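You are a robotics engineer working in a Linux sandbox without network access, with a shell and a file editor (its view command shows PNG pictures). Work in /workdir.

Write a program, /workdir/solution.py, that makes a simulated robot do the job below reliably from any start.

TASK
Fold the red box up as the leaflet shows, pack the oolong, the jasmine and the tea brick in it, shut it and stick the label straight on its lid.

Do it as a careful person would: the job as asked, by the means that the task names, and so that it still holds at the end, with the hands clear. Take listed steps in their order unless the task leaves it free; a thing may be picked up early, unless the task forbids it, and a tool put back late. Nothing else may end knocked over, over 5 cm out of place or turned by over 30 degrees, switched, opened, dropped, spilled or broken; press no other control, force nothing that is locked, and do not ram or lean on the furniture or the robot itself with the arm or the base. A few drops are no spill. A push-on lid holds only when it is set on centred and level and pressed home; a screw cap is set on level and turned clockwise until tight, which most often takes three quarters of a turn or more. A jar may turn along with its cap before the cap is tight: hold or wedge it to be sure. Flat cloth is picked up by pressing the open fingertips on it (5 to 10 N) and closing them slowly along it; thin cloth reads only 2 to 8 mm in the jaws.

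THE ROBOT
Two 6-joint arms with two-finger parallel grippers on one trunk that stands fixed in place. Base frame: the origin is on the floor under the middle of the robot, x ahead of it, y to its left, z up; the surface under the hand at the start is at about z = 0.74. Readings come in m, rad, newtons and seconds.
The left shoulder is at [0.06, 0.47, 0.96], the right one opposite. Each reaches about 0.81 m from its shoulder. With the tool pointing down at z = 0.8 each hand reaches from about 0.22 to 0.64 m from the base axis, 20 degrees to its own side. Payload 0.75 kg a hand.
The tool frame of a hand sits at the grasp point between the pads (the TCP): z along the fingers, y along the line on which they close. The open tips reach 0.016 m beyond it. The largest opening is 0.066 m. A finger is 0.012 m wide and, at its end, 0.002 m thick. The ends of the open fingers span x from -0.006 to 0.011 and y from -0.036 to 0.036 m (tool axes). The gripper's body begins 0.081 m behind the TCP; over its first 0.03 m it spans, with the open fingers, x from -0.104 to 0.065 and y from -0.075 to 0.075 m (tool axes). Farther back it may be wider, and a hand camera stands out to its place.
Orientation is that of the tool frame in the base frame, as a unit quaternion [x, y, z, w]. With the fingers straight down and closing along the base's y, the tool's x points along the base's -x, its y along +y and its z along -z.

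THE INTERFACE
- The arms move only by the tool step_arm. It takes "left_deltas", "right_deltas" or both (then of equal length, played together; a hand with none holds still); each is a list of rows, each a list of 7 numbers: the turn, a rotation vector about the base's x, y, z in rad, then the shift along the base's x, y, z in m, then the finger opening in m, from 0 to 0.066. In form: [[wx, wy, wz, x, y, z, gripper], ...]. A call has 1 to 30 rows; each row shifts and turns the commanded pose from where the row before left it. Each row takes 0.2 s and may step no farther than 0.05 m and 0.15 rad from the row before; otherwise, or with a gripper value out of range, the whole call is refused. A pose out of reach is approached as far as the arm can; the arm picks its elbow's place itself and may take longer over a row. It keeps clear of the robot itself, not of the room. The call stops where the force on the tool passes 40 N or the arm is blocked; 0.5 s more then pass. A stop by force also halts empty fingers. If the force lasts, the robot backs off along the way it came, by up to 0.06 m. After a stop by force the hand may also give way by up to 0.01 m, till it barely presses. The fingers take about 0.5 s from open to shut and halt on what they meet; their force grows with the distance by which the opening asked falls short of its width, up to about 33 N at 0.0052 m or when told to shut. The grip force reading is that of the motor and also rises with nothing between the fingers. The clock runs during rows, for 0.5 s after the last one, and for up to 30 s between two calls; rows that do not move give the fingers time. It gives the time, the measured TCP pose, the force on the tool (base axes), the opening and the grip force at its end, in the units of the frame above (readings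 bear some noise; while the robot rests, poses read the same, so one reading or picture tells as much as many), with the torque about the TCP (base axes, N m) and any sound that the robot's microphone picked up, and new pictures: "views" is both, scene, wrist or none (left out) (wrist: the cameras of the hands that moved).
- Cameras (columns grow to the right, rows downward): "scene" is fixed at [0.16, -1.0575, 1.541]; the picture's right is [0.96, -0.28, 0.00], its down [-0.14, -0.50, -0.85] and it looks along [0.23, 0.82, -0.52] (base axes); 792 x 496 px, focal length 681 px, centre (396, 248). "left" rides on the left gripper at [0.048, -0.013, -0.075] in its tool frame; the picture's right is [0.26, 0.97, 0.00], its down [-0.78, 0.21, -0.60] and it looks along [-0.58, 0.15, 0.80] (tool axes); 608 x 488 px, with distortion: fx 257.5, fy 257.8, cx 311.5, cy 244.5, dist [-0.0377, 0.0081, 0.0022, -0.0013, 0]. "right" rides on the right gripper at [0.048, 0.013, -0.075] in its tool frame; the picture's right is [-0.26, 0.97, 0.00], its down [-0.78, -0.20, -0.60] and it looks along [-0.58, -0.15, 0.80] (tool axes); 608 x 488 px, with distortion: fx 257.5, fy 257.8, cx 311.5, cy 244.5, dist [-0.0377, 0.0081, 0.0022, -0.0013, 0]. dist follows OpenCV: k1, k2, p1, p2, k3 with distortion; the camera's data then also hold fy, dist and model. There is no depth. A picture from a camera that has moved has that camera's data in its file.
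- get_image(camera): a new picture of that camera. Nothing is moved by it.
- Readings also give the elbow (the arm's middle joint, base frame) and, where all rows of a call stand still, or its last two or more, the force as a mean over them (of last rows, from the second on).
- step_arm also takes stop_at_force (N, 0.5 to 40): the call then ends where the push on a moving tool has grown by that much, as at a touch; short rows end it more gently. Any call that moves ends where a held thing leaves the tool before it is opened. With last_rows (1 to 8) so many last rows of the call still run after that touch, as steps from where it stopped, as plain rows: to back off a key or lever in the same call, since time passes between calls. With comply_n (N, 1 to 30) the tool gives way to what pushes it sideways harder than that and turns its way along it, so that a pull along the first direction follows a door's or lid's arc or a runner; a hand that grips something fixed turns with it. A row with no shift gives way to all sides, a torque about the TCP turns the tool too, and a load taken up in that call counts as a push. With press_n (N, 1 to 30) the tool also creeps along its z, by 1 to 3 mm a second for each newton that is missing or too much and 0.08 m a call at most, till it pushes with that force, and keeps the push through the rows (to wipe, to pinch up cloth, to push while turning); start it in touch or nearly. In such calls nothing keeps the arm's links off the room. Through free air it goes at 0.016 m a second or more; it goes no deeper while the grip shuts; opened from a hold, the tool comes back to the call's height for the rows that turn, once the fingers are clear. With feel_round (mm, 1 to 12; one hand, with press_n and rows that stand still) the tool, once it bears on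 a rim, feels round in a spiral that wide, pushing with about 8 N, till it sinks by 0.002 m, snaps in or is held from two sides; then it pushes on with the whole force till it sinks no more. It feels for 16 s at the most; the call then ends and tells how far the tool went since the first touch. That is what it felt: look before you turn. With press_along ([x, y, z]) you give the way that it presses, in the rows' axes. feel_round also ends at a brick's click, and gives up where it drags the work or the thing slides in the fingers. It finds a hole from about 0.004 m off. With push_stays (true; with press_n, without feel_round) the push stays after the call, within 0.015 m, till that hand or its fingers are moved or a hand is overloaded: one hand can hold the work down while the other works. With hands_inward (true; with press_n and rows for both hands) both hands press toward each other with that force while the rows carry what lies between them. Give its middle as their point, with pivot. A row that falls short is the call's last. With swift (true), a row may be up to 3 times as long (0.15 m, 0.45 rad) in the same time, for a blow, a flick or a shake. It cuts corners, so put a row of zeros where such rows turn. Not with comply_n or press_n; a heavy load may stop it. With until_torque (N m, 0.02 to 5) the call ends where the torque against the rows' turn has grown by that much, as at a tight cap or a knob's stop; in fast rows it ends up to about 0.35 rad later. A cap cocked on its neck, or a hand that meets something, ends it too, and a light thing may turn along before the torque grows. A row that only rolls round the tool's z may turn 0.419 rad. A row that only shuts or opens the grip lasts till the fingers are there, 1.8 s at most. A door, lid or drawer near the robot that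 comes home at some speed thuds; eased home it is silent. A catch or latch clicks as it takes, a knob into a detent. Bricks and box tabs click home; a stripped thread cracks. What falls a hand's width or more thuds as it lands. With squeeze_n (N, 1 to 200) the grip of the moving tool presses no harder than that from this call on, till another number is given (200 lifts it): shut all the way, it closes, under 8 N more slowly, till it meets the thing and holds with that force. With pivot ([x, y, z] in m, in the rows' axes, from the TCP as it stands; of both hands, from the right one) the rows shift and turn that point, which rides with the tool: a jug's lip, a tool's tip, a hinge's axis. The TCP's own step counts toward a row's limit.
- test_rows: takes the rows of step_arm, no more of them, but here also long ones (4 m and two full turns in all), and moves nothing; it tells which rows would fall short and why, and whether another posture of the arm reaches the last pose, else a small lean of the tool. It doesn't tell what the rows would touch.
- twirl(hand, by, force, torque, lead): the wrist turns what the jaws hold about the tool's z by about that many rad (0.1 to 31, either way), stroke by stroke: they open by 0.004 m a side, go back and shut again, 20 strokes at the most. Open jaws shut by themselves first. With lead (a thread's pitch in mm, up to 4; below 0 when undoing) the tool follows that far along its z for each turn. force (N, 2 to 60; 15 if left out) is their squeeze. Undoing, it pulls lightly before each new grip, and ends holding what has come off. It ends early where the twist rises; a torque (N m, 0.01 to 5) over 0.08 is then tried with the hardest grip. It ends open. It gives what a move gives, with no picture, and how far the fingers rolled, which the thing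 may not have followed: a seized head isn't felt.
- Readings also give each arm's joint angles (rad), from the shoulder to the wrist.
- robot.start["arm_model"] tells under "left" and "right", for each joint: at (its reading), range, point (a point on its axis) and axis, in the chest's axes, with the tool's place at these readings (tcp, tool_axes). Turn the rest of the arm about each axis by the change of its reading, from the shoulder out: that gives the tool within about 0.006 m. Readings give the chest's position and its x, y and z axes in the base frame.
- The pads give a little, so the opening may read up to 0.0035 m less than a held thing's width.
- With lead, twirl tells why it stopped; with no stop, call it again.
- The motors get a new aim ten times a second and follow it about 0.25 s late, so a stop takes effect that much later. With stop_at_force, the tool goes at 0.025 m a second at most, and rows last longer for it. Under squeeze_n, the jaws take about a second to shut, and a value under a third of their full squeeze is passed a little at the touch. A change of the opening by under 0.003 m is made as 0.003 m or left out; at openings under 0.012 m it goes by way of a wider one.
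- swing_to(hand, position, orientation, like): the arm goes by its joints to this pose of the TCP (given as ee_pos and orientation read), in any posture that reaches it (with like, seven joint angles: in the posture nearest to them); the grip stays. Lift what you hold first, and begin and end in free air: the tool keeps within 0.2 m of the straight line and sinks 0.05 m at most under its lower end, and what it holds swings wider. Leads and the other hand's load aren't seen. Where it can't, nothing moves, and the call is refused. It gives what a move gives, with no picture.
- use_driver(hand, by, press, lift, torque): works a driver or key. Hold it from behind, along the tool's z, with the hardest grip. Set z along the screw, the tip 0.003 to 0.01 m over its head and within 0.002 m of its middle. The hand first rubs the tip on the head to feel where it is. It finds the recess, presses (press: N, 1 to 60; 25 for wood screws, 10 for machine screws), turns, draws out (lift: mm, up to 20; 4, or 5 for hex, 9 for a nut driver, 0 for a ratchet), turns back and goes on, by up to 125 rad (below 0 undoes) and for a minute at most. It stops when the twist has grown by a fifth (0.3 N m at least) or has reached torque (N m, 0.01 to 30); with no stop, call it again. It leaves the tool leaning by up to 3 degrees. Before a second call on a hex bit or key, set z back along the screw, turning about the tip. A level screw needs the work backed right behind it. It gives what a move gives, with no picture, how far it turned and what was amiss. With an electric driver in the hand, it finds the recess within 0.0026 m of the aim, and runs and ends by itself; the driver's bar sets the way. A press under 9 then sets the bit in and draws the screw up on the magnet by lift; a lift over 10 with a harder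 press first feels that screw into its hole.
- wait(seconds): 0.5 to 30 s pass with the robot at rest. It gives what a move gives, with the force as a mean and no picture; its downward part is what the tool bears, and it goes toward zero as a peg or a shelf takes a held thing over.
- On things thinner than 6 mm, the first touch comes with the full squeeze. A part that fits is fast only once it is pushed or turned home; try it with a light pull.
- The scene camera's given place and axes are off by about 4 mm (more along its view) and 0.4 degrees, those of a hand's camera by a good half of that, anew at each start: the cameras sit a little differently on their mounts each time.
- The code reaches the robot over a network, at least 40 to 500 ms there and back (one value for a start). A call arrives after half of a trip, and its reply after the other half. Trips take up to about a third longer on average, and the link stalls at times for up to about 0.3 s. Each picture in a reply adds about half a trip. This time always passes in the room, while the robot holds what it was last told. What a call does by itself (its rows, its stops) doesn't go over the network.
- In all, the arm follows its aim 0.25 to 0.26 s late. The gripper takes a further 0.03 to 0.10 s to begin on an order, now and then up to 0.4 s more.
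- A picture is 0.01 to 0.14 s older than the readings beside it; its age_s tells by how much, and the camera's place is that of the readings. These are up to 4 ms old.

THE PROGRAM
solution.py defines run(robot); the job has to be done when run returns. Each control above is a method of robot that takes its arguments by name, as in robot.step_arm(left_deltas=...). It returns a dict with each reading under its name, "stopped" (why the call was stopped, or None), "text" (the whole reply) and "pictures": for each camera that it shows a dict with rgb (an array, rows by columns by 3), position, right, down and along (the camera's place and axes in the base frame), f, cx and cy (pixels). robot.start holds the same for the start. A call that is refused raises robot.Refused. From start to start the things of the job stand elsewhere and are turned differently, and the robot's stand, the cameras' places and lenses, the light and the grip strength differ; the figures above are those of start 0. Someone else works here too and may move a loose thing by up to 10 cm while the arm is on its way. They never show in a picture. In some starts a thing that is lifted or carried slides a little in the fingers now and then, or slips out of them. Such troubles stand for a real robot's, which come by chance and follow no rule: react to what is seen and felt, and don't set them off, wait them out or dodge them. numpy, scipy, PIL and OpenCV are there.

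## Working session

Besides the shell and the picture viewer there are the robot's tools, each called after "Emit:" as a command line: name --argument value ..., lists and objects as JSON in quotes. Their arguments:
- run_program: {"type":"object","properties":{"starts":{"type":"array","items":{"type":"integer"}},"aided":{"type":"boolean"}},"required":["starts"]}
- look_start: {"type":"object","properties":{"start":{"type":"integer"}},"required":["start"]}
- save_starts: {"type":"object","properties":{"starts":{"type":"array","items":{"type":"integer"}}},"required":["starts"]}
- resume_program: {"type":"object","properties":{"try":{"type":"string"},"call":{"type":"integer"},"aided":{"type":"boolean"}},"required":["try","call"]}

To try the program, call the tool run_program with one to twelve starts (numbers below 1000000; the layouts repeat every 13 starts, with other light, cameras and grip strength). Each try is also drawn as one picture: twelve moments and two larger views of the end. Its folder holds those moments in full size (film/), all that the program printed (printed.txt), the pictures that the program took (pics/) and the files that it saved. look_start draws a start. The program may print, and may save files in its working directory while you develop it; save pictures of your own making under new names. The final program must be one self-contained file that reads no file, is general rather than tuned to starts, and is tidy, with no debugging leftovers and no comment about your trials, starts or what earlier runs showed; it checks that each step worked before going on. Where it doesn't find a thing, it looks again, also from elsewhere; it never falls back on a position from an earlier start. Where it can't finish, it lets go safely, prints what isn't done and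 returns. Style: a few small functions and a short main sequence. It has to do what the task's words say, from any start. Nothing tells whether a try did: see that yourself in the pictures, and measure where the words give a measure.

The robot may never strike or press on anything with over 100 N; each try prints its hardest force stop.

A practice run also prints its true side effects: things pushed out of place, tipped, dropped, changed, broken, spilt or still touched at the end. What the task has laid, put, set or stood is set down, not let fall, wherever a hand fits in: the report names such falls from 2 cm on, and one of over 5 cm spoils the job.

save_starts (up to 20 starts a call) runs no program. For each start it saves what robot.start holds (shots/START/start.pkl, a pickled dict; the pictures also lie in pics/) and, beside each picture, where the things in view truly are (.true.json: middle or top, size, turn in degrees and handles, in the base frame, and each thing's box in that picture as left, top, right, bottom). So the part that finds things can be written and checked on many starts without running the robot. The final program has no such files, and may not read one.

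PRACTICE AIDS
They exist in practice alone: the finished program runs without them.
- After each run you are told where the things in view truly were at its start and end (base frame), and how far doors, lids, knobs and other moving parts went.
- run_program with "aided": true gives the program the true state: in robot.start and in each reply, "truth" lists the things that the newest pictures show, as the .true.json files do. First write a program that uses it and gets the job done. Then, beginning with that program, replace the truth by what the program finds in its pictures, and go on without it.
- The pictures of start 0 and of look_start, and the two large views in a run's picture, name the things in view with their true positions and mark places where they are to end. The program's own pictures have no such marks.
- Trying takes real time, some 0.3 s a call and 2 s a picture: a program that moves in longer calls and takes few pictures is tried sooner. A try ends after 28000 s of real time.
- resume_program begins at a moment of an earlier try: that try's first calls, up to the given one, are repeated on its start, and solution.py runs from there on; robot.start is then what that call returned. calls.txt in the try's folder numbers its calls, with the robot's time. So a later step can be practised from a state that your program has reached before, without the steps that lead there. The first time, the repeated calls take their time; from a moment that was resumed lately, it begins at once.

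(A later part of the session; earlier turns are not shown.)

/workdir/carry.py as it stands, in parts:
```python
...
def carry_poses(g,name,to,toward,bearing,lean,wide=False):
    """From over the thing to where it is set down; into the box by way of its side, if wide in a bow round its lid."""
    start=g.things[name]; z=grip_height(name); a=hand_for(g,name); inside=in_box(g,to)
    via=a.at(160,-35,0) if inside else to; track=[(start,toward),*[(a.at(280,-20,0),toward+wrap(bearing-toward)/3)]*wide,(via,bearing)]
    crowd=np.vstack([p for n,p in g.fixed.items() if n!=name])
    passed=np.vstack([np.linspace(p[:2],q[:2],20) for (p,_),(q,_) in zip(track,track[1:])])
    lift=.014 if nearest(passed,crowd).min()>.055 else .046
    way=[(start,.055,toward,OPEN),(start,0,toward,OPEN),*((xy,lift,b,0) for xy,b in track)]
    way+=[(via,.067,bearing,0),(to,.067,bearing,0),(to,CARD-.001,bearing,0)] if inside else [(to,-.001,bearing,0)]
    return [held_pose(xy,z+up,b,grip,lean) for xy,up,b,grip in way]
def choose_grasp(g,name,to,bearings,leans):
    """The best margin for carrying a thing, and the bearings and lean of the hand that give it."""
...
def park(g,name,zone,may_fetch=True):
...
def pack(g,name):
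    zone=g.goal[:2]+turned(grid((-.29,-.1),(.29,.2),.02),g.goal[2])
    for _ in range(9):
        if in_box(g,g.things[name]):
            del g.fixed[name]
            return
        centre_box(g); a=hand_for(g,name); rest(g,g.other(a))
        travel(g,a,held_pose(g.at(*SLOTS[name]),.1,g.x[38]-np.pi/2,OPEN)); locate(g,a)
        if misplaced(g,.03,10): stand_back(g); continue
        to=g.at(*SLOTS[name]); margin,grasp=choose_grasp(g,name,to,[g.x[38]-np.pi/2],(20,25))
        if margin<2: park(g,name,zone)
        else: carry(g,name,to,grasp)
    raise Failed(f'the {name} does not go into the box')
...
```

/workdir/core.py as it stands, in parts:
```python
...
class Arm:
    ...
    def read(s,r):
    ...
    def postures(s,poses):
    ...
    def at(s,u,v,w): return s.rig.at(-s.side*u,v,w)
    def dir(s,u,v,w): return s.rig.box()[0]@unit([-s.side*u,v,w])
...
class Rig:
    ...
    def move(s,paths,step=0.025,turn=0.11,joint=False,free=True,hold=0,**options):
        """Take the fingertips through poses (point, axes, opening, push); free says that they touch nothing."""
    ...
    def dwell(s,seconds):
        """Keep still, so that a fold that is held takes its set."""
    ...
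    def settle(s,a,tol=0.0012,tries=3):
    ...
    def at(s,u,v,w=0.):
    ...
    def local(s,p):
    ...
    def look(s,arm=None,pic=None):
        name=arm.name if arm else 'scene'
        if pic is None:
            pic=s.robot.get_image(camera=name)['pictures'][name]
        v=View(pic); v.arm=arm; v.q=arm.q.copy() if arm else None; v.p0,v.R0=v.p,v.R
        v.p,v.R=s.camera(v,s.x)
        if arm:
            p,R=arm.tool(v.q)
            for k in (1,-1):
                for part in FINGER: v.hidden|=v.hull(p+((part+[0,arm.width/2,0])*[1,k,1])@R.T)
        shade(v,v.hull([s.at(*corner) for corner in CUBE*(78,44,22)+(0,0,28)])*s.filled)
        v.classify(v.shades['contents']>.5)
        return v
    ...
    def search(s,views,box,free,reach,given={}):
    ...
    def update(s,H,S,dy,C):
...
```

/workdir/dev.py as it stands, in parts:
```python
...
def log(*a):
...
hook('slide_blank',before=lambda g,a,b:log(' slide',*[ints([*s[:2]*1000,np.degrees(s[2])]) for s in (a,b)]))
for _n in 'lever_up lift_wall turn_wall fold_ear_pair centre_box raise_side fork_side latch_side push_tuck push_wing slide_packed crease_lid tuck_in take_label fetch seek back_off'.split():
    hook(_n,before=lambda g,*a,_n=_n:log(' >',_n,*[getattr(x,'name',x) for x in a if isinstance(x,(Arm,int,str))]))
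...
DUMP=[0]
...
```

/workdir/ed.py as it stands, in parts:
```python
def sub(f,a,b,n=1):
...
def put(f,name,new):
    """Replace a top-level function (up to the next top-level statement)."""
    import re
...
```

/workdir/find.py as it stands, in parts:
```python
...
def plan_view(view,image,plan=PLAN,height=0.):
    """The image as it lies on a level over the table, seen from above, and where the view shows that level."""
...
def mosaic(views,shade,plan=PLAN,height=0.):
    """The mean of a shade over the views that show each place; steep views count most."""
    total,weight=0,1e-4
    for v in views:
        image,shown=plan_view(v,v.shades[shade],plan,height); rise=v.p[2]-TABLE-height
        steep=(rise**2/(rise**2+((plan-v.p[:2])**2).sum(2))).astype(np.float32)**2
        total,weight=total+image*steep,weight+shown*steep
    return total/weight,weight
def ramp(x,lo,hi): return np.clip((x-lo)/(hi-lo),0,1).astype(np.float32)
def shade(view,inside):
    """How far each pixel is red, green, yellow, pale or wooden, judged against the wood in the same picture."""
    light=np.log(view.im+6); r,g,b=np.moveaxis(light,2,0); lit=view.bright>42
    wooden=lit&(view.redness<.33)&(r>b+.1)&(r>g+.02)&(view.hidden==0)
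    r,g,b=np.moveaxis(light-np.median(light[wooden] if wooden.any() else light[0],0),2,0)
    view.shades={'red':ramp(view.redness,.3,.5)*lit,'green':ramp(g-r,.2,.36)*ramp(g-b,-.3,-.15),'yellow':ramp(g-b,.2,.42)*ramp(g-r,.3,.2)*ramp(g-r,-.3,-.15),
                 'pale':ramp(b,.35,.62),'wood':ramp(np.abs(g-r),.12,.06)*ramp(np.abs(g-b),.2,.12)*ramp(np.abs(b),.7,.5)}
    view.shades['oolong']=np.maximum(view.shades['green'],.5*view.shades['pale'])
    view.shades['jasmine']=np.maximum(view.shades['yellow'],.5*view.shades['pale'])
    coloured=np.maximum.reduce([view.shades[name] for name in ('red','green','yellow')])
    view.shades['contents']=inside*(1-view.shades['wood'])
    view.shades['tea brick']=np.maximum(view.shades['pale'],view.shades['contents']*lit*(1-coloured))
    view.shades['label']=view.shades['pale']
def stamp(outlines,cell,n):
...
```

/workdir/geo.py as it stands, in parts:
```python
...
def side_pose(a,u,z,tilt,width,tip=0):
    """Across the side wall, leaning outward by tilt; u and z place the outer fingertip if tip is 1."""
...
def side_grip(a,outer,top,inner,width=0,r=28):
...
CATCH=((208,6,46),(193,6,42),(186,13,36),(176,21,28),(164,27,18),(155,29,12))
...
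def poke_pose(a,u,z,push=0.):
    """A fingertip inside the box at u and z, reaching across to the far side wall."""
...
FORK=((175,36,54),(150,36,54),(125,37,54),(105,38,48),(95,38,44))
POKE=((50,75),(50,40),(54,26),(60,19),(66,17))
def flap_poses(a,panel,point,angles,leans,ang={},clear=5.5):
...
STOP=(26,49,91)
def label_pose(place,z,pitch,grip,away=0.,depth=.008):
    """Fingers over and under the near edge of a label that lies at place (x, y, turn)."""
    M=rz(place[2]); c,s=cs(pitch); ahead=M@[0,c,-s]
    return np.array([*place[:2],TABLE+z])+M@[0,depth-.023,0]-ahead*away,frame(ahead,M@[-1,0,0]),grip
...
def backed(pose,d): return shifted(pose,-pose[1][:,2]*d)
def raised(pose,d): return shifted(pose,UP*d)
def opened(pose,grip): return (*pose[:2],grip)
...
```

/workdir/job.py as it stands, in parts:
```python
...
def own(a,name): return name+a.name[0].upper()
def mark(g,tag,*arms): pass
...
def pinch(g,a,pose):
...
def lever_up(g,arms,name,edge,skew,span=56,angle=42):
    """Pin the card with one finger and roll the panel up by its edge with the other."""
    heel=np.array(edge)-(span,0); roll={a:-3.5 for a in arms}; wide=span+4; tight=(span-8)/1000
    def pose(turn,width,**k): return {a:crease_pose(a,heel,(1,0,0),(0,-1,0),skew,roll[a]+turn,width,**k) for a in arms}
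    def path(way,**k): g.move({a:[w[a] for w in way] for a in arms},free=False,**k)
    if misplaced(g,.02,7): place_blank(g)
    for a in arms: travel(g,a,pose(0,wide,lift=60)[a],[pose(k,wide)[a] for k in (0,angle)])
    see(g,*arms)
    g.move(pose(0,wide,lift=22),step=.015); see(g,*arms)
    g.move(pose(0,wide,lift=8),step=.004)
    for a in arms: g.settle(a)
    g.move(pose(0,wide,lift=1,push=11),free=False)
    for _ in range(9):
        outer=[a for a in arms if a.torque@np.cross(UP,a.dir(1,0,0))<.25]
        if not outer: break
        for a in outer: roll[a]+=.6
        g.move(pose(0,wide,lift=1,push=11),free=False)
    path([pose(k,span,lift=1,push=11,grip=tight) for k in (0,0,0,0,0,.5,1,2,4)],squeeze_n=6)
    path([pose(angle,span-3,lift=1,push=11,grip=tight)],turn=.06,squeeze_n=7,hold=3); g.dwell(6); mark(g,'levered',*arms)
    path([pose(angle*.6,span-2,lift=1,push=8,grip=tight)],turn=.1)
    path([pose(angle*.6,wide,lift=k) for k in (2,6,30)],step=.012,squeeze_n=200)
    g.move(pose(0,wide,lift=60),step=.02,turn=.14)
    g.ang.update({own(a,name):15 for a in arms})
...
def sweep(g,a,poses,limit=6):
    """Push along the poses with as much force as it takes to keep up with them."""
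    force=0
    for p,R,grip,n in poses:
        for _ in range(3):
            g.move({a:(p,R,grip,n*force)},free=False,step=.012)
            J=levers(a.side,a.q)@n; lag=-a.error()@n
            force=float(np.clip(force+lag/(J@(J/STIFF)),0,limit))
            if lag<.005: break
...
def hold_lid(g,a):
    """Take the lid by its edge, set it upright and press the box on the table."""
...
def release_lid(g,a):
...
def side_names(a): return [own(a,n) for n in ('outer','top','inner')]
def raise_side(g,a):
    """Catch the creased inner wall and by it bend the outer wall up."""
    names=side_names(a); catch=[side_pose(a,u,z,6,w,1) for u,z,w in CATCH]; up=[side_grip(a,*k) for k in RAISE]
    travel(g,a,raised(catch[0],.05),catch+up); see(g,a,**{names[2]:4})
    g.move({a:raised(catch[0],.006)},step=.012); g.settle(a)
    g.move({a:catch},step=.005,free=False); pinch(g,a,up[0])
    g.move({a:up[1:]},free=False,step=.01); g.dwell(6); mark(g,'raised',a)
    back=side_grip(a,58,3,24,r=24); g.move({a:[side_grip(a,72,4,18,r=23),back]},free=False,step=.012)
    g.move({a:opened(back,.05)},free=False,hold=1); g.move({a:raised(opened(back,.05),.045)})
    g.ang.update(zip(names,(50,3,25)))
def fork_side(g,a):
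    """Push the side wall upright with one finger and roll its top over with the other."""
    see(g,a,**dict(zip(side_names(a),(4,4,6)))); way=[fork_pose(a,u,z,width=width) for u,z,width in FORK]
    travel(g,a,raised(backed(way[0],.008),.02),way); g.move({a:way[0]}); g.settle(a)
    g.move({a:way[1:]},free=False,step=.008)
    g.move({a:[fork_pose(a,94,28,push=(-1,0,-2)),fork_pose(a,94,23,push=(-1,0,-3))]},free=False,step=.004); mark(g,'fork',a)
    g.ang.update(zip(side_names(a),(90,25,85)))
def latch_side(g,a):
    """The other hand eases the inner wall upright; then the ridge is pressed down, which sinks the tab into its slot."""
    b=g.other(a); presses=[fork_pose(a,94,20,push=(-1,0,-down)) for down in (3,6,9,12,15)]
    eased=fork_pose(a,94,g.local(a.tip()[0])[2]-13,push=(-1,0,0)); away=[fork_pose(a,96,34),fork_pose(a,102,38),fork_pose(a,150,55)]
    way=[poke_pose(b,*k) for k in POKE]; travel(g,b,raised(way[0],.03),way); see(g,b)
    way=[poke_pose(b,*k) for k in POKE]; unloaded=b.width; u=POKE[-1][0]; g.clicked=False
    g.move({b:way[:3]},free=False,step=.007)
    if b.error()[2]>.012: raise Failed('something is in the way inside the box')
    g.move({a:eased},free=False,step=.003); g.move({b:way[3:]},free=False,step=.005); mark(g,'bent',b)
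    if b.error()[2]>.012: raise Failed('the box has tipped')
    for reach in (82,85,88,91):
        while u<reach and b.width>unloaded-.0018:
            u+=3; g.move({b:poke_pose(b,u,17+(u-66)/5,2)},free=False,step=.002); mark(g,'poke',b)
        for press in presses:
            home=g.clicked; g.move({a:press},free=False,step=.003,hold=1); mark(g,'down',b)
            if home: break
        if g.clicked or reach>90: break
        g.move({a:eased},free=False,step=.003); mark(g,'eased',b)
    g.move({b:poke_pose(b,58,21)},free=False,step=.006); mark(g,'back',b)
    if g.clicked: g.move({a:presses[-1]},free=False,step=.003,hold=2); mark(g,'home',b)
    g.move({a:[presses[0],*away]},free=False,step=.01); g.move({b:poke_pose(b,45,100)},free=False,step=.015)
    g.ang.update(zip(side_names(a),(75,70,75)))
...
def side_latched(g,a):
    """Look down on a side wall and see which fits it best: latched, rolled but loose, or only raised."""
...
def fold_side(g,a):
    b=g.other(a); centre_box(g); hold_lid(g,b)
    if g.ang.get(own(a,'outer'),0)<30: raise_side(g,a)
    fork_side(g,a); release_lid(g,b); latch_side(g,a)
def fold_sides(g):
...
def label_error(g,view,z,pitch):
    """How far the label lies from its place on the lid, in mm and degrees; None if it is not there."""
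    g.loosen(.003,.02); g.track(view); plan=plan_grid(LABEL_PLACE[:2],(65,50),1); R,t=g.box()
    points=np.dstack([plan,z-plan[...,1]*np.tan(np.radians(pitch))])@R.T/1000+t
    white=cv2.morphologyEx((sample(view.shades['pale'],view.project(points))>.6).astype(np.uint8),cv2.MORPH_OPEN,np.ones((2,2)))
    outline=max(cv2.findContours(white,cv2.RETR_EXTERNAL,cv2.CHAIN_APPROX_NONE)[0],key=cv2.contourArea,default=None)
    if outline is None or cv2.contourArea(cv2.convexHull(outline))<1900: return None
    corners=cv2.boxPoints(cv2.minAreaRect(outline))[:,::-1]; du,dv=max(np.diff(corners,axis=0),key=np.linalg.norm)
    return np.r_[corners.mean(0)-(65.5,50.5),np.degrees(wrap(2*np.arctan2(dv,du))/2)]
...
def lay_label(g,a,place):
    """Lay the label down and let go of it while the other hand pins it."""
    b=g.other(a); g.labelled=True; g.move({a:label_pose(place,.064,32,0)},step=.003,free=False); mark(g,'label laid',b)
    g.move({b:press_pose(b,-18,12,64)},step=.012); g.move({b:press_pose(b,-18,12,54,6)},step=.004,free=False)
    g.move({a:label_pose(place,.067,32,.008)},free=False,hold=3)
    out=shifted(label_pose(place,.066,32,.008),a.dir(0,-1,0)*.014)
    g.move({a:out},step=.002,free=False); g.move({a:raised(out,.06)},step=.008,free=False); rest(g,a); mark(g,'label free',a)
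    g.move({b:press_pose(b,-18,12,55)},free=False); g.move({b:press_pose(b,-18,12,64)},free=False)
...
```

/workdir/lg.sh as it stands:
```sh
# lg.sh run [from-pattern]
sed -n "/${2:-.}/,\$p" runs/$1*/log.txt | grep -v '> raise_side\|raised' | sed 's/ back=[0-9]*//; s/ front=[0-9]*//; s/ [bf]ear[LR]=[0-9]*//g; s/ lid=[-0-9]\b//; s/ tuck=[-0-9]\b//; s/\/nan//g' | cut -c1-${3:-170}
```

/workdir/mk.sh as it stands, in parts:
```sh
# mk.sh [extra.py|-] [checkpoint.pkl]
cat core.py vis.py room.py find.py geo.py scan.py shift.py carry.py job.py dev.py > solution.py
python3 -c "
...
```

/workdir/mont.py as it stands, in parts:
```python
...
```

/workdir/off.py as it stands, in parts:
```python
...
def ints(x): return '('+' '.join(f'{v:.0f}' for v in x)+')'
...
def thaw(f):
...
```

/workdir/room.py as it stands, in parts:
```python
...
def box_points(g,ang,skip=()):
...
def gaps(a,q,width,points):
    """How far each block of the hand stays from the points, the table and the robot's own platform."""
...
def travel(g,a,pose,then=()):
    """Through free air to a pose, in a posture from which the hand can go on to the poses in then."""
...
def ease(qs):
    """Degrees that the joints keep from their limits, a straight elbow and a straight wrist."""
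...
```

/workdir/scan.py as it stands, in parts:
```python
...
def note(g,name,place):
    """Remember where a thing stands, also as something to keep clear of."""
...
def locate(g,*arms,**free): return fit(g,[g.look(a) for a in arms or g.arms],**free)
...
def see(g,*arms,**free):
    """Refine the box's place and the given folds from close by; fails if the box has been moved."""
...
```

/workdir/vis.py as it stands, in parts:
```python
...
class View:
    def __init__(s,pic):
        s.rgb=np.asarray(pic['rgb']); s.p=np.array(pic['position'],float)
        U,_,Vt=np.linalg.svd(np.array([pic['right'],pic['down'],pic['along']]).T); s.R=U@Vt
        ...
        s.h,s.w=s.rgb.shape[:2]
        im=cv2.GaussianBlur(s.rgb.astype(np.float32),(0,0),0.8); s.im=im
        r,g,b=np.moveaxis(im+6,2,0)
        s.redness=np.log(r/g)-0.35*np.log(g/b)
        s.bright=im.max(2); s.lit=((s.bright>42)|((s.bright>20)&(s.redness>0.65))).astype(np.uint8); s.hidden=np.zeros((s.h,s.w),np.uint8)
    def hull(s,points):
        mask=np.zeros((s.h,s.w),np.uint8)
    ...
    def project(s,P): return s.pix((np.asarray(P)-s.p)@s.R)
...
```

```bash
cd /workdir; cat > t1.py <<'E'
exec(open('off.py').read())
g=thaw('runs/104_start81/ck_6.pkl'); keep=dict(g.fixed); a=g.left
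for n in SLOTS: g.fixed.pop(n)
for name in SLOTS:
  for box in ((.35,.024,-90),(.35,.05,-90),(.35,.03,-100),(.385,.03,-88),(.385,.01,-100)):
    g.x[36:]=box[0],box[1],np.radians(box[2]); note(g,name,np.array([.4,.4,.6])); to=g.at(*SLOTS[name])
    m,gr=choose_grasp(g,name,to,[g.x[38]-np.pi/2],(20,25)); poses=carry_poses(g,name,to,*gr); points=np.vstack([box_points(g,g.ang),*(p for n,p in g.fixed.items() if n!=name)])
    qs=max(a.postures(poses),key=ease); d=np.array([gaps(a,q,SIZE[name][1],points) for q in qs])*1000; D=np.degrees(qs)
    print(name,box,round(m),gr[2],'ease',round(ease(qs)),'q max',ints(D.max(0)),'min',ints(D.min(0)),'gaps',ints(d.min(0)),'at',d[:,:4].min(1).argmin(),len(qs),ints(g.local(a.tip(qs[d[:,:4].min(1).argmin()])[0])))
    g.fixed.pop(name)
E
timeout 550 python3 t1.py
```

```text
oolong (0.35, 0.024, -90) 4 20 ease 21 q max (68 50 128 -21 64 -69) min (25 13 67 -38 31 -103) gaps (56 60 8 36 30 30 9 9 5 11 12 20 17 20) at 15 30 (-160 -33 54)
oolong (0.35, 0.05, -90) 4 20 ease 18 q max (67 46 130 -22 59 -69) min (25 10 76 -39 28 -102) gaps (53 60 8 36 30 30 9 9 5 11 12 20 17 20) at 13 29 (-160 -33 36)
oolong (0.35, 0.03, -100) 9 20 ease 15 q max (68 46 128 -21 56 -69) min (25 13 75 -38 25 -118) gaps (56 60 13 36 30 30 9 9 5 11 12 20 17 20) at 29 30 (42 -13 24)
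oolong (0.385, 0.03, -88) 13 20 ease 21 q max (64 53 127 -21 65 -69) min (25 13 61 -38 31 -106) gaps (56 60 25 36 30 30 9 9 5 11 12 20 17 20) at 13 29 (-160 -33 36)
oolong (0.385, 0.01, -100) 13 20 ease 18 q max (65 52 126 -19 61 -69) min (25 13 63 -38 28 -123) gaps (56 60 37 36 30 30 9 9 5 11 12 20 17 20) at 27 30 (42 -13 67)
jasmine (0.35, 0.024, -90) 0 25 ease 20 q max (64 46 130 -28 56 -59) min (28 13 77 -49 30 -101) gaps (49 58 4 10 34 34 28 35 26 29 26 25 19 19) at 14 28 (-160 -32 36)
jasmine (0.35, 0.05, -90) 0 25 ease 18 q max (63 42 131 -29 52 -59) min (28 10 85 -52 28 -100) gaps (49 58 4 10 34 34 28 35 26 29 26 25 19 19) at 13 27 (-160 -32 36)
jasmine (0.35, 0.03, -100) 6 25 ease 13 q max (63 43 130 -27 49 -59) min (28 12 83 -52 23 -110) gaps (49 58 11 10 34 34 28 35 26 29 26 25 19 19) at 26 28 (3 23 45)
jasmine (0.385, 0.03, -88) 6 25 ease 20 q max (61 48 128 -27 57 -59) min (28 13 73 -47 30 -104) gaps (49 58 11 10 34 34 28 35 26 29 26 25 19 19) at 25 27 (3 23 45)
jasmine (0.385, 0.01, -100) 6 25 ease 15 q max (61 49 127 -25 53 -59) min (28 13 71 -48 25 -116) gaps (49 58 42 10 34 34 28 35 26 29 26 25 19 19) at 26 28 (3 23 45)
tea brick (0.35, 0.024, -90) 4 20 ease 13 q max (62 40 132 -24 49 -78) min (23 12 91 -49 23 -103) gaps (39 60 8 18 19 16 19 0 26 9 14 14 6 6) at 16 26 (-160 -33 57)
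tea brick (0.35, 0.05, -90) 4 20 ease 13 q max (60 37 133 -25 46 -78) min (23 12 98 -49 23 -103) gaps (39 60 8 18 19 16 19 0 26 9 14 14 6 6) at 13 25 (-160 -33 22)
tea brick (0.35, 0.03, -100) 8 20 ease 13 q max (60 38 132 -23 44 -78) min (23 12 94 -49 23 -116) gaps (39 60 17 18 19 16 19 0 26 9 14 14 6 6) at 13 25 (-160 -33 22)
tea brick (0.385, 0.03, -88) 8 20 ease 13 q max (58 42 132 -23 51 -78) min (23 12 87 -49 23 -106) gaps (39 60 19 18 19 16 19 0 26 9 14 14 6 6) at 24 25 (-45 5 10)
tea brick (0.385, 0.01, -100) 8 25 ease 13 q max (59 43 134 -28 44 -60) min (26 12 88 -64 23 -113) gaps (35 58 37 27 13 12 14 0 24 9 13 13 5 5) at 24 26 (-45 6 31)
```

```bash
cd /workdir; cat > e1.py <<'E'
exec(open('ed.py').read())
# memory
sub('vis.py',"im=cv2.GaussianBlur(s.rgb.astype(np.float32),(0,0),0.8); s.im=im\n","im=s.smoothed()\n")
sub('vis.py',"    def hull(s,points):","    def smoothed(s): return cv2.GaussianBlur(s.rgb.astype(np.float32),(0,0),0.8)\n    def hull(s,points):")
put('find.py','shade','''def shade(view,inside):
    """How far each pixel is red, green, yellow, pale or wooden (0 to 255), judged against the wood in the same picture."""
    light=np.log(view.smoothed()+6); r,g,b=np.moveaxis(light,2,0); lit=view.bright>42
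    wooden=lit&(view.redness<.33)&(r>b+.1)&(r>g+.02)&(view.hidden==0)
    r,g,b=np.moveaxis(light-np.median(light[wooden] if wooden.any() else light[0],0),2,0)
    red,pale=ramp(view.redness,.3,.5)*lit,ramp(b,.35,.62)
    green=ramp(g-r,.2,.36)*ramp(g-b,-.3,-.15)
    yellow=ramp(g-b,.2,.42)*ramp(g-r,.3,.2)*ramp(g-r,-.3,-.15)
    wood=ramp(np.abs(g-r),.12,.06)*ramp(np.abs(g-b),.2,.12)*ramp(np.abs(b),.7,.5)
    contents=inside*(1-wood); brick=np.maximum(pale,contents*lit*(1-np.maximum.reduce([red,green,yellow])))
    shades={'red':red,'pale':pale,'wood':wood,'contents':contents,'oolong':np.maximum(green,pale/2),'jasmine':np.maximum(yellow,pale/2),'tea brick':brick,'label':pale}
    view.shades={name:(255*share).astype(np.uint8) for name,share in shades.items()}
''')
sub('find.py',"plan_view(v,v.shades[shade],plan,height)","plan_view(v,v.shades[shade]/np.float32(255),plan,height)")
sub('core.py',"v.shades['contents']>.5","v.shades['contents']>127")
sub('job.py',"view.project(points))>.6)","view.project(points))>153)")
# packing
sub('carry.py',"a.at(160,-35,0)","a.at(160,-27,0)")
sub('carry.py',"    for _ in range(9):\n        if in_box","    for least in range(2,-7,-1):\n        if in_box")
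sub('carry.py',"if margin<2: park(g,name,zone)","if margin<least: park(g,name,zone)")
# label
sub('geo.py',"depth=.008","depth=.011")
sub('job.py',"a.dir(0,-1,0)*.014","a.dir(0,-1,0)*.017")
# poker
sub('geo.py',"POKE=((50,75),(50,40),(54,26),(60,19),(66,17))","POKE=((50,75),(50,40),(55,29),(61,24),(67,22))")
sub('job.py',"poke_pose(b,u,17+(u-66)/5,2)","poke_pose(b,u,22+(u-67)/5,2)")
sub('job.py',"        if g.clicked or reach>90: break\n","        if g.clicked: break\n")
sub('job.py',"poke_pose(b,58,21)","poke_pose(b,58,25)")
# side wall
put('job.py','raise_side','''def catch_side(g,a):
    """Get a finger under the creased inner wall, sweep it upright and pinch it."""
    catch=[side_pose(a,u,z,6,w,1) for u,z,w in CATCH]; up=[side_grip(a,*k) for k in RAISE]
    travel(g,a,raised(catch[0],.05),catch+up); see(g,a,**{own(a,'inner'):4})
    g.move({a:raised(catch[0],.006)},step=.012); g.settle(a)
    g.move({a:catch},step=.005,free=False); pinch(g,a,up[0])
    g.move({a:up[1]},free=False,step=.01)
def retake_side(g,a):
    """Pinch the inner wall where it stands, and bend its own crease afresh."""
    grip=side_grip(a,*side_angles(g,a),50,25); bent=side_grip(a,38,3,66,r=25)
    travel(g,a,backed(grip,.045),[grip,bent,side_grip(a,*RAISE[-1])])
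    g.move({a:grip},step=.01); g.settle(a); pinch(g,a,opened(grip,0))
    g.move({a:bent},free=False,step=.008,hold=8)
def raise_side(g,a):
    """Bend the outer wall up by the inner one, let go and see how they stand."""
    (catch_side if side_angles(g,a)[0]<18 else retake_side)(g,a)
    g.move({a:[side_grip(a,*k) for k in RAISE[2:]]},free=False,step=.01); g.dwell(6); mark(g,'raised',a)
    back=side_grip(a,58,3,24,r=24); g.move({a:[side_grip(a,72,4,18,r=23),back]},free=False,step=.012)
    g.move({a:opened(back,.05)},free=False,hold=1); g.move({a:raised(opened(back,.05),.045)})
    g.ang.update(zip(side_names(a),(47,2,28))); locate(g,a,**dict(zip(side_names(a),(10,2,12))))
def side_stands(g,a):
    """Whether the side wall reaches higher than the finger that is to roll it over, or is rolled already."""
    turns=np.cumsum(side_angles(g,a))
    return turns[2]>110 or np.sin(np.radians(turns))@(51,7,50)>84
''')
sub('job.py',"def catch_side","def side_angles(g,a): return [g.ang.get(name,0) for name in side_names(a)]\ndef catch_side")
sub('job.py',"    if g.ang.get(own(a,'outer'),0)<30: raise_side(g,a)\n","    for _ in range(3):\n        if side_stands(g,a): break\n        raise_side(g,a)\n")
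sub('job.py',"    see(g,a,**dict(zip(side_names(a),(4,4,6)))); way=[fork_pose","    way=[fork_pose")
sub('dev.py',"raise_side fork_side","catch_side retake_side fork_side")
E
python3 e1.py; grep -n 's\.im\b\|view\.im\b\|v\.im\b\|shades\[' core.py vis.py find.py scan.py carry.py job.py dev.py | cut -c1-160; python3 t1.py | cut -c1-50
cat > x1.py <<'E'
@trial
def run(g,L,R):
    global RAISE
    good=RAISE; DUMP[0]=1; hold_lid(g,L)
    RAISE=(*good[:2],(45,4,45,0,27),(56,5,40,0,27)); raise_side(g,R); log('stands',side_stands(g,R))
    RAISE=(*good[:2],(55,4,40,0,25),(70,5,28,0,24)); raise_side(g,R); log('stands',side_stands(g,R))
    grip=side_grip(R,*side_angles(g,R),50,25); g.move({R:grip},step=.01); pinch(g,R,opened(grip,0))
    g.move({R:[side_grip(R,60,-3,0,r=25),side_grip(R,80,-8,-55,r=25)]},free=False,step=.008,hold=15); mark(g,'reverse',R)
    k=side_grip(R,52,-3,-18,r=25); g.move({R:k},free=False,step=.008); g.move({R:opened(k,.05)},free=False,hold=1); g.move({R:backed(opened(k,.05),.045)})
    release_lid(g,L); RAISE=good; g.ang.update(outerR=75,topR=70,innerR=75); log('latched',side_latched(g,R),side_stands(g,R))
    fold_sides(g); log('locked',g.locked)
E
sh mk.sh x1.py runs/104_start82/ck_5.pkl
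```

```text
core.py:209:        v.classify(v.shades['contents']>127)
find.py:16:        image,shown=plan_view(v,v.shades[shade]/np.float32(255),plan,height); rise=v.p[2]-TABLE-height
job.py:304:    white=cv2.morphologyEx((sample(view.shades['pale'],view.project(points))>153).astype(np.uint8),cv2.MORPH_OPEN,np.ones((2,2)))
oolong (0.35, 0.024, -90) 9 20 ease 21 q max (68 5
oolong (0.35, 0.05, -90) 9 20 ease 18 q max (67 46
oolong (0.35, 0.03, -100) 9 20 ease 15 q max (68 4
oolong (0.385, 0.03, -88) 13 20 ease 21 q max (64 
oolong (0.385, 0.01, -100) 13 20 ease 18 q max (65
jasmine (0.35, 0.024, -90) 6 25 ease 20 q max (64 
jasmine (0.35, 0.05, -90) 6 25 ease 17 q max (63 4
jasmine (0.35, 0.03, -100) 6 25 ease 13 q max (63 
jasmine (0.385, 0.03, -88) 6 25 ease 20 q max (61 
jasmine (0.385, 0.01, -100) 6 25 ease 15 q max (61
tea brick (0.35, 0.024, -90) 7 20 ease 13 q max (6
tea brick (0.35, 0.05, -90) 7 20 ease 13 q max (60
tea brick (0.35, 0.03, -100) 8 25 ease 11 q max (6
tea brick (0.385, 0.03, -88) 8 25 ease 14 q max (6
tea brick (0.385, 0.01, -100) 8 25 ease 13 q max (resume at call 366
```

Emit:
resume_program --try "runs/104_start82" --call 366 --aided true

```text
start 82: the program ran to its end; ended at 1114 s after 294 calls; force stops 0; side effects: none; picture: runs/107_start82/film.png
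truly, at the start (base frame, m): red box middle [0.365, 0.028, 0.741], turned -94.0 degrees; oolong middle [0.645, 0.185, 0.758], turned -96.0 degrees; red box inside top [0.369, 0.027, 0.743], turned -94.0 degrees; jasmine middle [0.603, 0.337, 0.758], turned -38.0 degrees; tea brick middle [0.442, 0.259, 0.751], turned 72.0 degrees; label middle [0.486, -0.348, 0.815], turned -104.0 degrees; red box left inner wall middle [0.378, 0.203, 0.741], turned to 0.0 degrees (shut 90.0, open 0.0); red box left wall top middle [0.376, 0.175, 0.741], turned to -0.0 degrees (shut 90.0, open 0.0); red box left outer wall middle [0.374, 0.146, 0.741], turned to -0.0 degrees (shut 90.0, open 0.0); red box left front ear middle [0.298, 0.145, 0.741], turned to -0.0 degrees (shut 90.0, open 0.0); red box left back ear middle [0.449, 0.134, 0.741], turned to 0.0 degrees (shut 90.0, open 0.0); red box right wall top middle [0.353, -0.12, 0.741], turned to 0.0 degrees (shut 90.0, open 0.0); red box right outer wall middle [0.355, -0.091, 0.741], turned to -0.0 degrees (shut 90.0, open 0.0); red box right inner wall middle [0.351, -0.148, 0.741], turned to 0.0 degrees (shut 90.0, open 0.0); red box right front ear middle [0.28, -0.078, 0.741], turned to -0.0 degrees (shut 90.0, open 0.0); red box right back ear middle [0.431, -0.09, 0.741], turned to 0.0 degrees (shut 90.0, open 0.0)
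truly, at the end (base frame, m): red box middle [0.368, 0.031, 0.741], turned -94.0 degrees; oolong middle [0.645, 0.185, 0.758], turned -96.0 degrees; red box inside top [0.372, 0.031, 0.743], turned -94.0 degrees; jasmine middle [0.603, 0.337, 0.758], turned -38.0 degrees; tea brick middle [0.486, 0.446, 0.751], turned 58.0 degrees; label middle [0.486, -0.348, 0.815], turned -104.0 degrees; red box right lid wing middle [0.412, -0.072, 0.843], turned to 0.0 degrees (shut 90.0, open 0.0); red box left lid wing middle [0.428, 0.128, 0.843], turned to -0.2 degrees (shut 90.0, open 0.0); red box right wall top middle [0.362, -0.059, 0.793], turned to 90.0 degrees (shut 90.0, open 0.0); red box left wall top middle [0.375, 0.121, 0.792], turned to 93.3 degrees (shut 90.0, open 0.0); red box right outer wall middle [0.361, -0.062, 0.767], turned to 89.4 degrees (shut 90.0, open 0.0); red box left front ear middle [0.346, 0.124, 0.766], turned to 89.4 degrees (shut 90.0, open 0.0); red box right inner wall middle [0.362, -0.055, 0.768], turned to 89.2 degrees (shut 90.0, open 0.0); red box left outer wall middle [0.375, 0.125, 0.767], turned to 89.5 degrees (shut 90.0, open 0.0); red box left inner wall middle [0.375, 0.118, 0.767], turned to 85.9 degrees (shut 90.0, open 0.0); red box tuck flap middle [0.42, 0.027, 0.914], turned to -0.0 degrees (shut 90.0, open 0.0)
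truly, parts that move: red box left inner wall turns from 90 (shut) to 0 (open) degrees: 0 at the start, 0 to 138.9 on the way, 85.9 at the end; red box left wall top turns from 90 (shut) to 0 (open) degrees: -0 at the start, -0.8 to 95.4 on the way, 93.3 at the end; red box left outer wall turns from 90 (shut) to 0 (open) degrees: -0 at the start, -0.3 to 90.6 on the way, 89.5 at the end; red box left front ear turns from 90 (shut) to 0 (open) degrees: -0 at the start, -22 to 156.9 on the way, 89.4 at the end; red box left back ear turns from 90 (shut) to 0 (open) degrees: 0 at the start, -24.7 to 150.7 on the way, 89.4 at the end; red box right wall top turns from 90 (shut) to 0 (open) degrees: 0 at the start, -2.2 to 90.6 on the way, 90 at the end; red box right outer wall turns from 90 (shut) to 0 (open) degrees: -0 at the start, -0.3 to 90.5 on the way, 89.4 at the end; red box right inner wall turns from 90 (shut) to 0 (open) degrees: 0 at the start, 0 to 139.1 on the way, 89.2 at the end
657 DONE
```

```bash
cd /workdir; sh lg.sh 107_start82 . 190 | grep -v 'poke\|down' | head -70
```

```text
368   see 0.84 l/76 box(368 33 -95) err(1 -1 1)
374  > catch_side right
376   see 0.95 r innerR=18/20 box(366 34 -95) err(-1 1 0)
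389   fit 0.93 outerR=47 topR=0/1 innerR=26/30 box(360 36 -96) err(-2 -16 0) !fearL=82/93
389 stands True
389  > retake_side right
401   fit 0.94 outerR=47 topR=2/1 innerR=28/39 box(359 36 -96) err(-2 -14 0) !fearL=82/93
401 stands True
404 SHORT right hand out of reach, approached as far as the arm can: row 5 (row 5: joint 6 at its end (1 is at the shoulder); short by 0.018 m and 0.087 rad) (26 36 0 103 87 54 -131) (49 17 
405  * reverse innerR=19 outerR=42 topR=-2 box(359 38 -96) err(-2 -16 0) l(-85 55 88)e(-4 -5 0)w1.9 r(136 -26 73)e(8 -4 8)w1.9
415   fit 0.82 outerR=75/23 topR=70/1 innerR=75/39 box(355 9 -96) err(2 -0 0)
419   fit 0.87 outerR=28/23 topR=-3/1 innerR=25/39 box(355 9 -96) err(3 3 0)
419 latched False False
419  > centre_box
427  * rim  l(-57 -52 37)e(-2 -0 -1)w2.4
433   fit 0.90 box(367 33 -95) err(3 -0 1) !fearL=82/93 !innerR=25/39
441  > retake_side right
441 FAILED in travel : the right hand cannot make the move from [ 328. -155.  822.] l(-69 50 86)e(-1 -2 -2)w1.9
441  > back_off left
443  > back_off right
449   fit 0.89 outerR=32/23 topR=-0/1 innerR=26/39 box(365 34 -95) err(4 -0 1) !fearL=82/93
453   fit 0.87 outerR=28/23 topR=-12/1 innerR=21/39 box(365 34 -95) err(3 2 1)
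453  > centre_box
459  > retake_side right
459 FAILED in travel : the right hand cannot make the move from [ 326. -163.  810.] l(-69 49 87)e(-1 -2 -0)w1.9
459  > back_off left
461  > back_off right
467   fit 0.90 outerR=25/23 topR=2/1 innerR=37/39 box(362 36 -95) err(2 0 1) !fearL=82/93
471   fit 0.88 outerR=30/23 topR=0/1 innerR=31/39 box(362 36 -95) err(3 2 1)
471  > centre_box
477  > retake_side right
491   fit 0.94 outerR=46 topR=6/-1 innerR=31/33 box(359 40 -95) err(-3 -1 -0) !fearL=82/93
491  > fork_side right
497  * fork innerR=101 topR=11 box(359 41 -96) err(-3 -2 1) l(-72 53 88)e(-3 -3 -0)w1.9 r(85 -5 44)e(-2 2 5)w44.6
499  > latch_side right
507  * bent innerR=139 topR=14 box(361 43 -97) err(-2 -0 1) l(62 -14 19)e(-3 4 -1)w4.9 r(88 -11 52)e(-4 -1 5)w43.5
524 SOUND heard: click
529  * back box(359 34 -102) err(0 9 6) tilt6 l(55 -17 23)e(-0 1 0)w5.1 r(93 -14 31)e(1 -4 -5)w47.5
531  * home box(359 34 -101) err(0 9 5) tilt6 l(55 -18 24)e(-1 0 1)w5.1 r(93 -14 31)e(1 -4 -5)w47.5
539   fit 0.89 outerR=87/89 topR=70/91 innerR=75/89 box(358 40 -103) err(2 1 1) !fearL=82/93
543   fit 0.89 outerR=87/89 topR=93/91 innerR=86/89 box(358 40 -103) err(2 1 1)
543  > centre_box
552  * rim  l(-57 -52 34)e(-2 -1 -3)w2.4
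558   fit 0.88 box(368 31 -94) err(2 2 0) !fearL=82/93
566  > catch_side left
580   fit 0.96 outerL=47 topL=5/0 innerL=29/27 box(365 30 -94) err(1 2 1)
580  > fork_side left
586  * fork innerL=98 topL=16 box(365 28 -93) err(1 4 -0) l(-90 -3 43)e(-3 4 3)w44.6 r(68 52 86)e(3 -1 -2)w1.9
588  > latch_side left
596  * bent innerL=139 topL=15 box(365 23 -92) err(-1 3 -1) l(-91 -8 45)e(2 -4 -1)w43.2 r(-66 -17 21)e(-1 1 1)w4.9
618  * eased innerL=116 topL=64 box(363 27 -92) err(1 -1 -1) l(-94 -1 45)e(-2 3 -1)w44.3 r(-84 -21 22)e(-4 -3 -1)w4.3
623 SOUND heard: click
628  * back innerL=85 topL=95 box(362 27 -92) err(2 -1 -1) l(-94 -5 35)e(-1 -1 -1)w47.0 r(-57 -19 19)e(-1 -1 -4)w5.1
630  * home innerL=85 topL=95 box(362 27 -92) err(2 -1 -1) tilt2 l(-95 -6 33)e(-3 -2 -3)w48.1 r(-56 -19 19)e(-1 -1 -4)w5.1
638   fit 0.87 outerL=88/89 topL=70/93 innerL=75 box(363 25 -91) err(0 2 1)
642   fit 0.87 outerL=97/89 topL=93/93 innerL=86/86 box(363 25 -91) err(1 2 1)
642  > centre_box
644   see 0.94 l box(363 25 -91) err(5 3 0)
651  * rim  l(-56 -52 37)e(-1 -0 -1)w2.4
657   fit 0.87 box(368 31 -94) err(1 3 -0)
657 locked ['right', 'left']
657 DONE
660 END innerL=86 innerR=89 outerL=90 outerR=89 topL=93 topR=900 wingL=-0 wingR=0 box(368 31 -94) err(1 3 -0)
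660 END oolon(-173 266 18 -2 0) jasmi(-322 213 18 56 0) tea b(-422 89 11 152 0) label(370 144 75 -10 0)
```

```bash
cd /workdir; sh lg.sh 107_start82 . 190 | grep  'poke\|down\|bent\|eased\|SOUND' | head -70; grep raised runs/107_start82/log.txt | sed 's/ back=[0-9]*//; s/ front=[0-9]*//; s/ [bf]ear[LR]=[0-9]*//g'; python3 mont.py v/a.png 2 1.2 runs/107_start82/o0389.jpg runs/107_start82/o0491.jpg
```

```text
507  * bent innerR=139 topR=14 box(361 43 -97) err(-2 -0 1) l(62 -14 19)e(-3 4 -1)w4.9 r(88 -11 52)e(-4 -1 5)w43.5
509  * poke innerR=138 topR=18 box(361 40 -99) err(-2 3 3) l(66 -16 19)e(-2 2 -2)w4.3 r(89 -10 52)e(-2 -1 5)w43.7
511  * poke innerR=136 topR=22 box(361 39 -99) err(-2 4 3) l(69 -14 22)e(-2 4 1)w4.3 r(89 -10 52)e(-2 -1 5)w43.5
513  * poke innerR=134 topR=28 box(361 39 -99) err(-2 4 3) l(72 -14 22)e(-2 4 1)w4.3 r(89 -10 52)e(-2 -1 5)w43.7
515  * poke innerR=131 topR=33 box(362 39 -99) err(-3 4 3) l(73 -14 22)e(-4 4 -0)w4.1 r(90 -10 52)e(-1 -1 4)w43.7
517  * poke innerR=129 topR=38 box(364 37 -101) err(-5 6 5) l(76 -13 21)e(-4 5 -1)w3.8 r(90 -10 52)e(-1 -1 5)w44.0
519  * down innerR=126 topR=44 box(362 35 -102) err(-3 8 6) l(78 -18 20)e(-1 0 -2)w4.1 r(91 -10 39)e(-1 -1 3)w45.9
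521  * down innerR=123 topR=50 box(362 35 -102) err(-3 8 6) l(80 -17 22)e(-0 1 -1)w4.6 r(90 -11 38)e(-1 -1 1)w47.5
523  * down innerR=106 topR=74 box(362 35 -102) err(-3 8 6) tilt3 l(83 -20 23)e(3 -2 -0)w4.9 r(91 -12 35)e(0 -2 -1)w47.0
524 SOUND heard: click
525  * down innerR=100 topR=80 box(361 35 -102) err(-2 8 6) tilt3 l(83 -21 23)e(4 -3 -0)w4.9 r(91 -12 34)e(-0 -3 -2)w47.5
527  * down innerR=96 topR=84 box(360 34 -102) err(-1 9 6) tilt4 l(84 -21 23)e(4 -3 0)w4.9 r(92 -13 33)e(1 -3 -4)w48.1
596  * bent innerL=139 topL=15 box(365 23 -92) err(-1 3 -1) l(-91 -8 45)e(2 -4 -1)w43.2 r(-66 -17 21)e(-1 1 1)w4.9
598  * poke innerL=138 topL=17 box(365 25 -92) err(-1 1 -1) l(-92 -7 45)e(1 -2 -1)w43.2 r(-69 -18 20)e(-1 0 -0)w4.3
600  * poke innerL=136 topL=23 box(365 25 -92) err(-1 1 -1) l(-93 -6 46)e(-0 -2 -1)w43.2 r(-72 -17 22)e(-1 1 0)w4.6
602  * poke innerL=133 topL=28 box(365 26 -92) err(-1 0 -1) l(-93 -6 46)e(-1 -1 -1)w43.2 r(-74 -16 22)e(-1 2 0)w4.3
604  * poke innerL=132 topL=33 box(366 27 -92) err(-2 -1 -1) l(-94 -6 45)e(-1 -2 -1)w43.2 r(-76 -16 21)e(0 2 -1)w4.3
606  * poke innerL=130 topL=38 box(366 27 -92) err(-2 -1 -1) l(-95 -5 45)e(-2 -1 -1)w43.5 r(-79 -16 21)e(1 2 -2)w4.1
608  * down innerL=126 topL=45 box(365 27 -92) err(-1 -1 -1) l(-94 -5 40)e(-1 -1 4)w45.1 r(-80 -17 21)e(-0 1 -2)w4.9
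610  * down innerL=123 topL=50 box(365 27 -92) err(-1 -1 -1) l(-94 -6 39)e(-1 -1 3)w45.6 r(-81 -17 22)e(-2 1 -1)w5.1
612  * down innerL=105 topL=71 box(365 27 -92) err(-1 -1 -1) l(-95 -6 37)e(-2 -2 0)w47.0 r(-82 -18 22)e(-2 0 -1)w5.1
614  * down innerL=105 topL=71 box(365 27 -92) err(-1 -1 -1) l(-95 -6 36)e(-2 -2 0)w47.8 r(-83 -19 22)e(-3 -1 -1)w4.6
616  * down innerL=105 topL=71 box(365 27 -92) err(-1 -1 -1) l(-95 -6 36)e(-3 -2 -0)w48.6 r(-83 -19 22)e(-3 -1 -1)w4.6
618  * eased innerL=116 topL=64 box(363 27 -92) err(1 -1 -1) l(-94 -1 45)e(-2 3 -1)w44.3 r(-84 -21 22)e(-4 -3 -1)w4.3
620  * poke innerL=116 topL=64 box(363 27 -92) err(1 -1 -1) l(-94 -1 45)e(-2 3 -1)w44.3 r(-84 -20 22)e(-2 -2 -1)w4.3
622  * down innerL=109 topL=71 box(363 27 -92) err(1 -1 -1) l(-94 -3 38)e(-1 1 2)w45.9 r(-85 -19 22)e(-2 -1 -1)w4.3
623 SOUND heard: click
624  * down innerL=100 topL=81 box(363 27 -92) err(1 -1 -1) l(-94 -4 37)e(-2 0 1)w46.2 r(-85 -20 21)e(-2 -2 -3)w4.6
626  * down innerL=85 topL=95 box(363 27 -92) err(1 -1 -1) tilt2 l(-95 -5 34)e(-2 -1 -2)w47.0 r(-85 -20 20)e(-2 -2 -4)w4.6
385  * raised innerR=40 outerR=55 topR=6 box(361 34 -96) err(4 1 1) l(-68 50 89)e(-2 -5 1)w1.9 r(122 -22 73)e(3 0 -3)w1.9
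397  * raised innerR=55 outerR=42 topR=6 box(359 35 -96) err(-1 -15 0) l(-85 53 89)e(-2 -6 1)w1.9 r(111 -22 80)e(4 -0 1)w1.9
487  * raised innerR=23 outerR=85 box(359 40 -95) err(3 -2 1) l(-71 49 87)e(-3 -3 -1)w1.9 r(88 -20 86)e(-0 2 6)w1.9
576  * raised innerL=16 box(366 32 -94) err(2 1 -0) tilt2 l(-92 -22 80)e(-4 0 -0)w1.9 r(67 52 88)e(1 -1 0)w1.9
```

View /workdir/v/a.png

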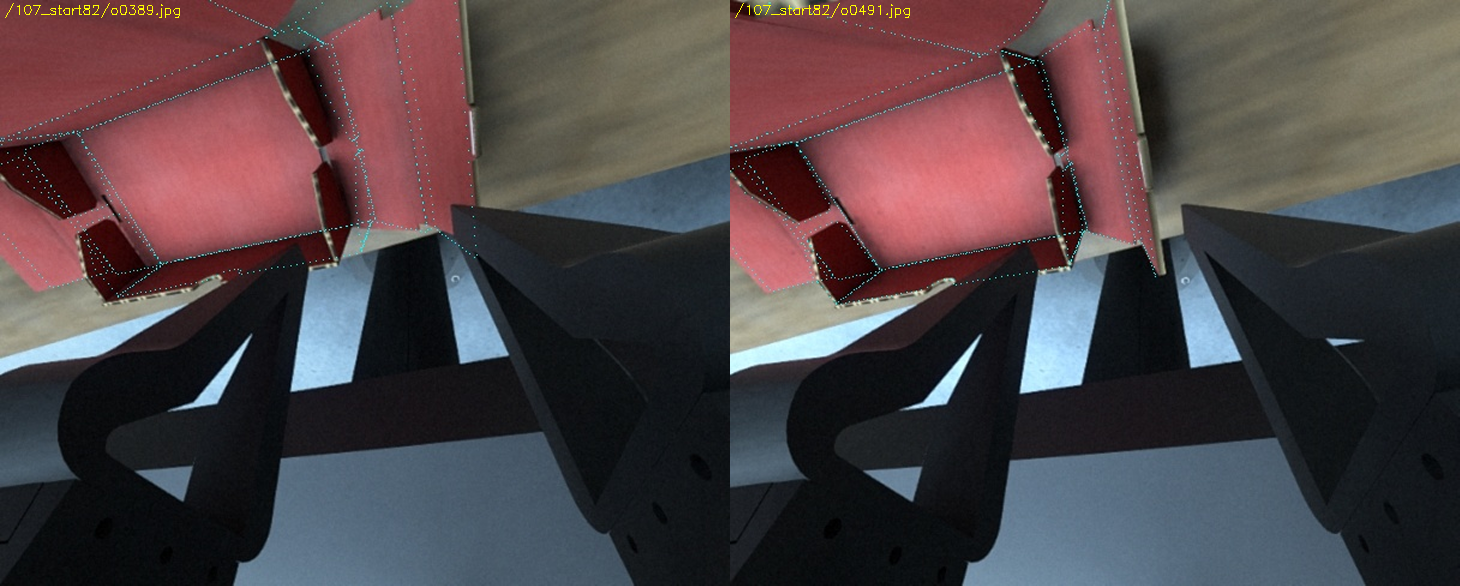

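```bash
cd /workdir; cat > ls.py <<'E'
import re,sys,glob
for f in sorted(sum([glob.glob(f'runs/{k}_*/log.txt') for k in sys.argv[1:]],[])):
    L=open(f).read().split('> latch_side')[1:]
    for s in L:
        side=s.split()[0]; K=side[0].upper(); s=s.split('fit ')[0]; b='l' if side=='right' else 'r'
        def one(l):
            m=re.search(b+r'\((-?\d+) (-?\d+) (-?\d+)\)e\((-?\d+) (-?\d+) (-?\d+)\)w([\d.]+)',l); t=re.search(f'top{K}=(-?\\d+)',l); i=re.search(f'inner{K}=(-?\\d+)',l)
            return f"u{abs(int(m[1]))} z{m[3]:>2} w{m[7]} t{t[1] if t else 90} i{i[1] if i else 90}" if m else ''
        lines=s.split('\n'); bent=[l for l in lines if '* bent' in l]; pokes=[]
        for l in lines:
            if '* down' in l: break
            if '* poke' in l: pokes.append(l)
        zs=[int(m[1]) for m in re.finditer(b+r'\(-?\d+ -?\d+ (-?\d+)\)e',s)]
        print(f[5:-8],K,one(bent[0]) if bent else '','|',one(pokes[-1]) if pokes else '','| downs',s.count('* down'),'eased',s.count('* eased'),'click' if 'click' in s else 'NO','zmin',min(zs,default=0),'tilt',max([int(x) for x in re.findall(r'tilt(\d+)',s)],default=0))
E
python3 ls.py 104 107 | grep -v 104_start82
```

```text
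104_start76 R u62 z16 w4.8 t20 i135 | u80 z15 w4.2 t57 i122 | downs 4 eased 0 click zmin 11 tilt 0
104_start76 L u63 z16 w6.4 t27 i134 | u78 z13 w5.8 t60 i120 | downs 4 eased 0 click zmin 8 tilt 0
104_start77 R u62 z18 w5.9 t21 i135 | u80 z15 w5.0 t59 i120 | downs 5 eased 0 click zmin 9 tilt 0
104_start77 L u65 z14 w5.6 t20 i137 | u78 z14 w4.6 t44 i127 | downs 8 eased 1 click zmin 14 tilt 0
104_start78 R u61 z16 w5.5 t22 i135 | u80 z15 w4.6 t59 i120 | downs 4 eased 0 click zmin 10 tilt 0
104_start78 L u64 z14 w4.9 t16 i137 | u79 z11 w3.2 t36 i130 | downs 14 eased 2 click zmin 8 tilt 0
104_start79 R u62 z17 w5.5 t19 i135 | u80 z16 w4.6 t58 i121 | downs 4 eased 0 click zmin 14 tilt 0
104_start79 L u60 z15 w5.5 t28 i133 | u78 z12 w4.4 t60 i120 | downs 20 eased 3 NO zmin 7 tilt 6
104_start80 R u61 z15 w6.1 t16 i137 | u78 z14 w5.3 t49 i125 | downs 4 eased 0 click zmin 14 tilt 8
104_start80 L u63 z15 w5.4 t17 i138 | u78 z15 w4.3 t47 i126 | downs 4 eased 0 click zmin 14 tilt 0
104_start81 R u62 z16 w5.1 t17 i136 | u80 z16 w4.1 t53 i123 | downs 5 eased 0 click zmin 15 tilt 4
104_start81 L u63 z16 w6.3 t15 i139 | u79 z15 w5.1 t50 i125 | downs 4 eased 0 click zmin 15 tilt 0
104_start83 R u61 z16 w5.9 t18 i137 | u78 z17 w5.1 t54 i122 | downs 4 eased 0 click zmin 12 tilt 0
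104_start83 L u63 z16 w5.9 t17 i136 | u80 z16 w5.0 t48 i125 | downs 4 eased 0 click zmin 15 tilt 0
104_start84 R u63 z18 w5.1 t17 i136 | u80 z17 w4.2 t57 i122 | downs 5 eased 0 click zmin 12 tilt 0
104_start84 L u61 z15 w6.7 t20 i137 | u79 z12 w5.8 t52 i124 | downs 4 eased 0 click zmin 12 tilt 0
104_start85 R u63 z18 w5.2 t24 i132 | u80 z16 w4.4 t59 i121 | downs 4 eased 0 click zmin 13 tilt 0
104_start85 L u62 z15 w6.5 t13 i140 | u79 z15 w5.7 t47 i126 | downs 4 eased 0 click zmin 15 tilt 8
104_start87 R u63 z15 w5.3 t19 i135 | u80 z17 w4.6 t52 i123 | downs 3 eased 0 click zmin 15 tilt 0
104_start87 L u62 z15 w6.5 t15 i138 | u81 z16 w5.8 t48 i126 | downs 4 eased 0 click zmin 14 tilt 0
107_start82 R u62 z19 w4.9 t14 i139 | u76 z21 w3.8 t38 i129 | downs 5 eased 0 click zmin 19 tilt 6
107_start82 L u66 z21 w4.9 t15 i139 | u79 z21 w4.1 t38 i130 | downs 8 eased 1 click zmin 19 tilt 2
```

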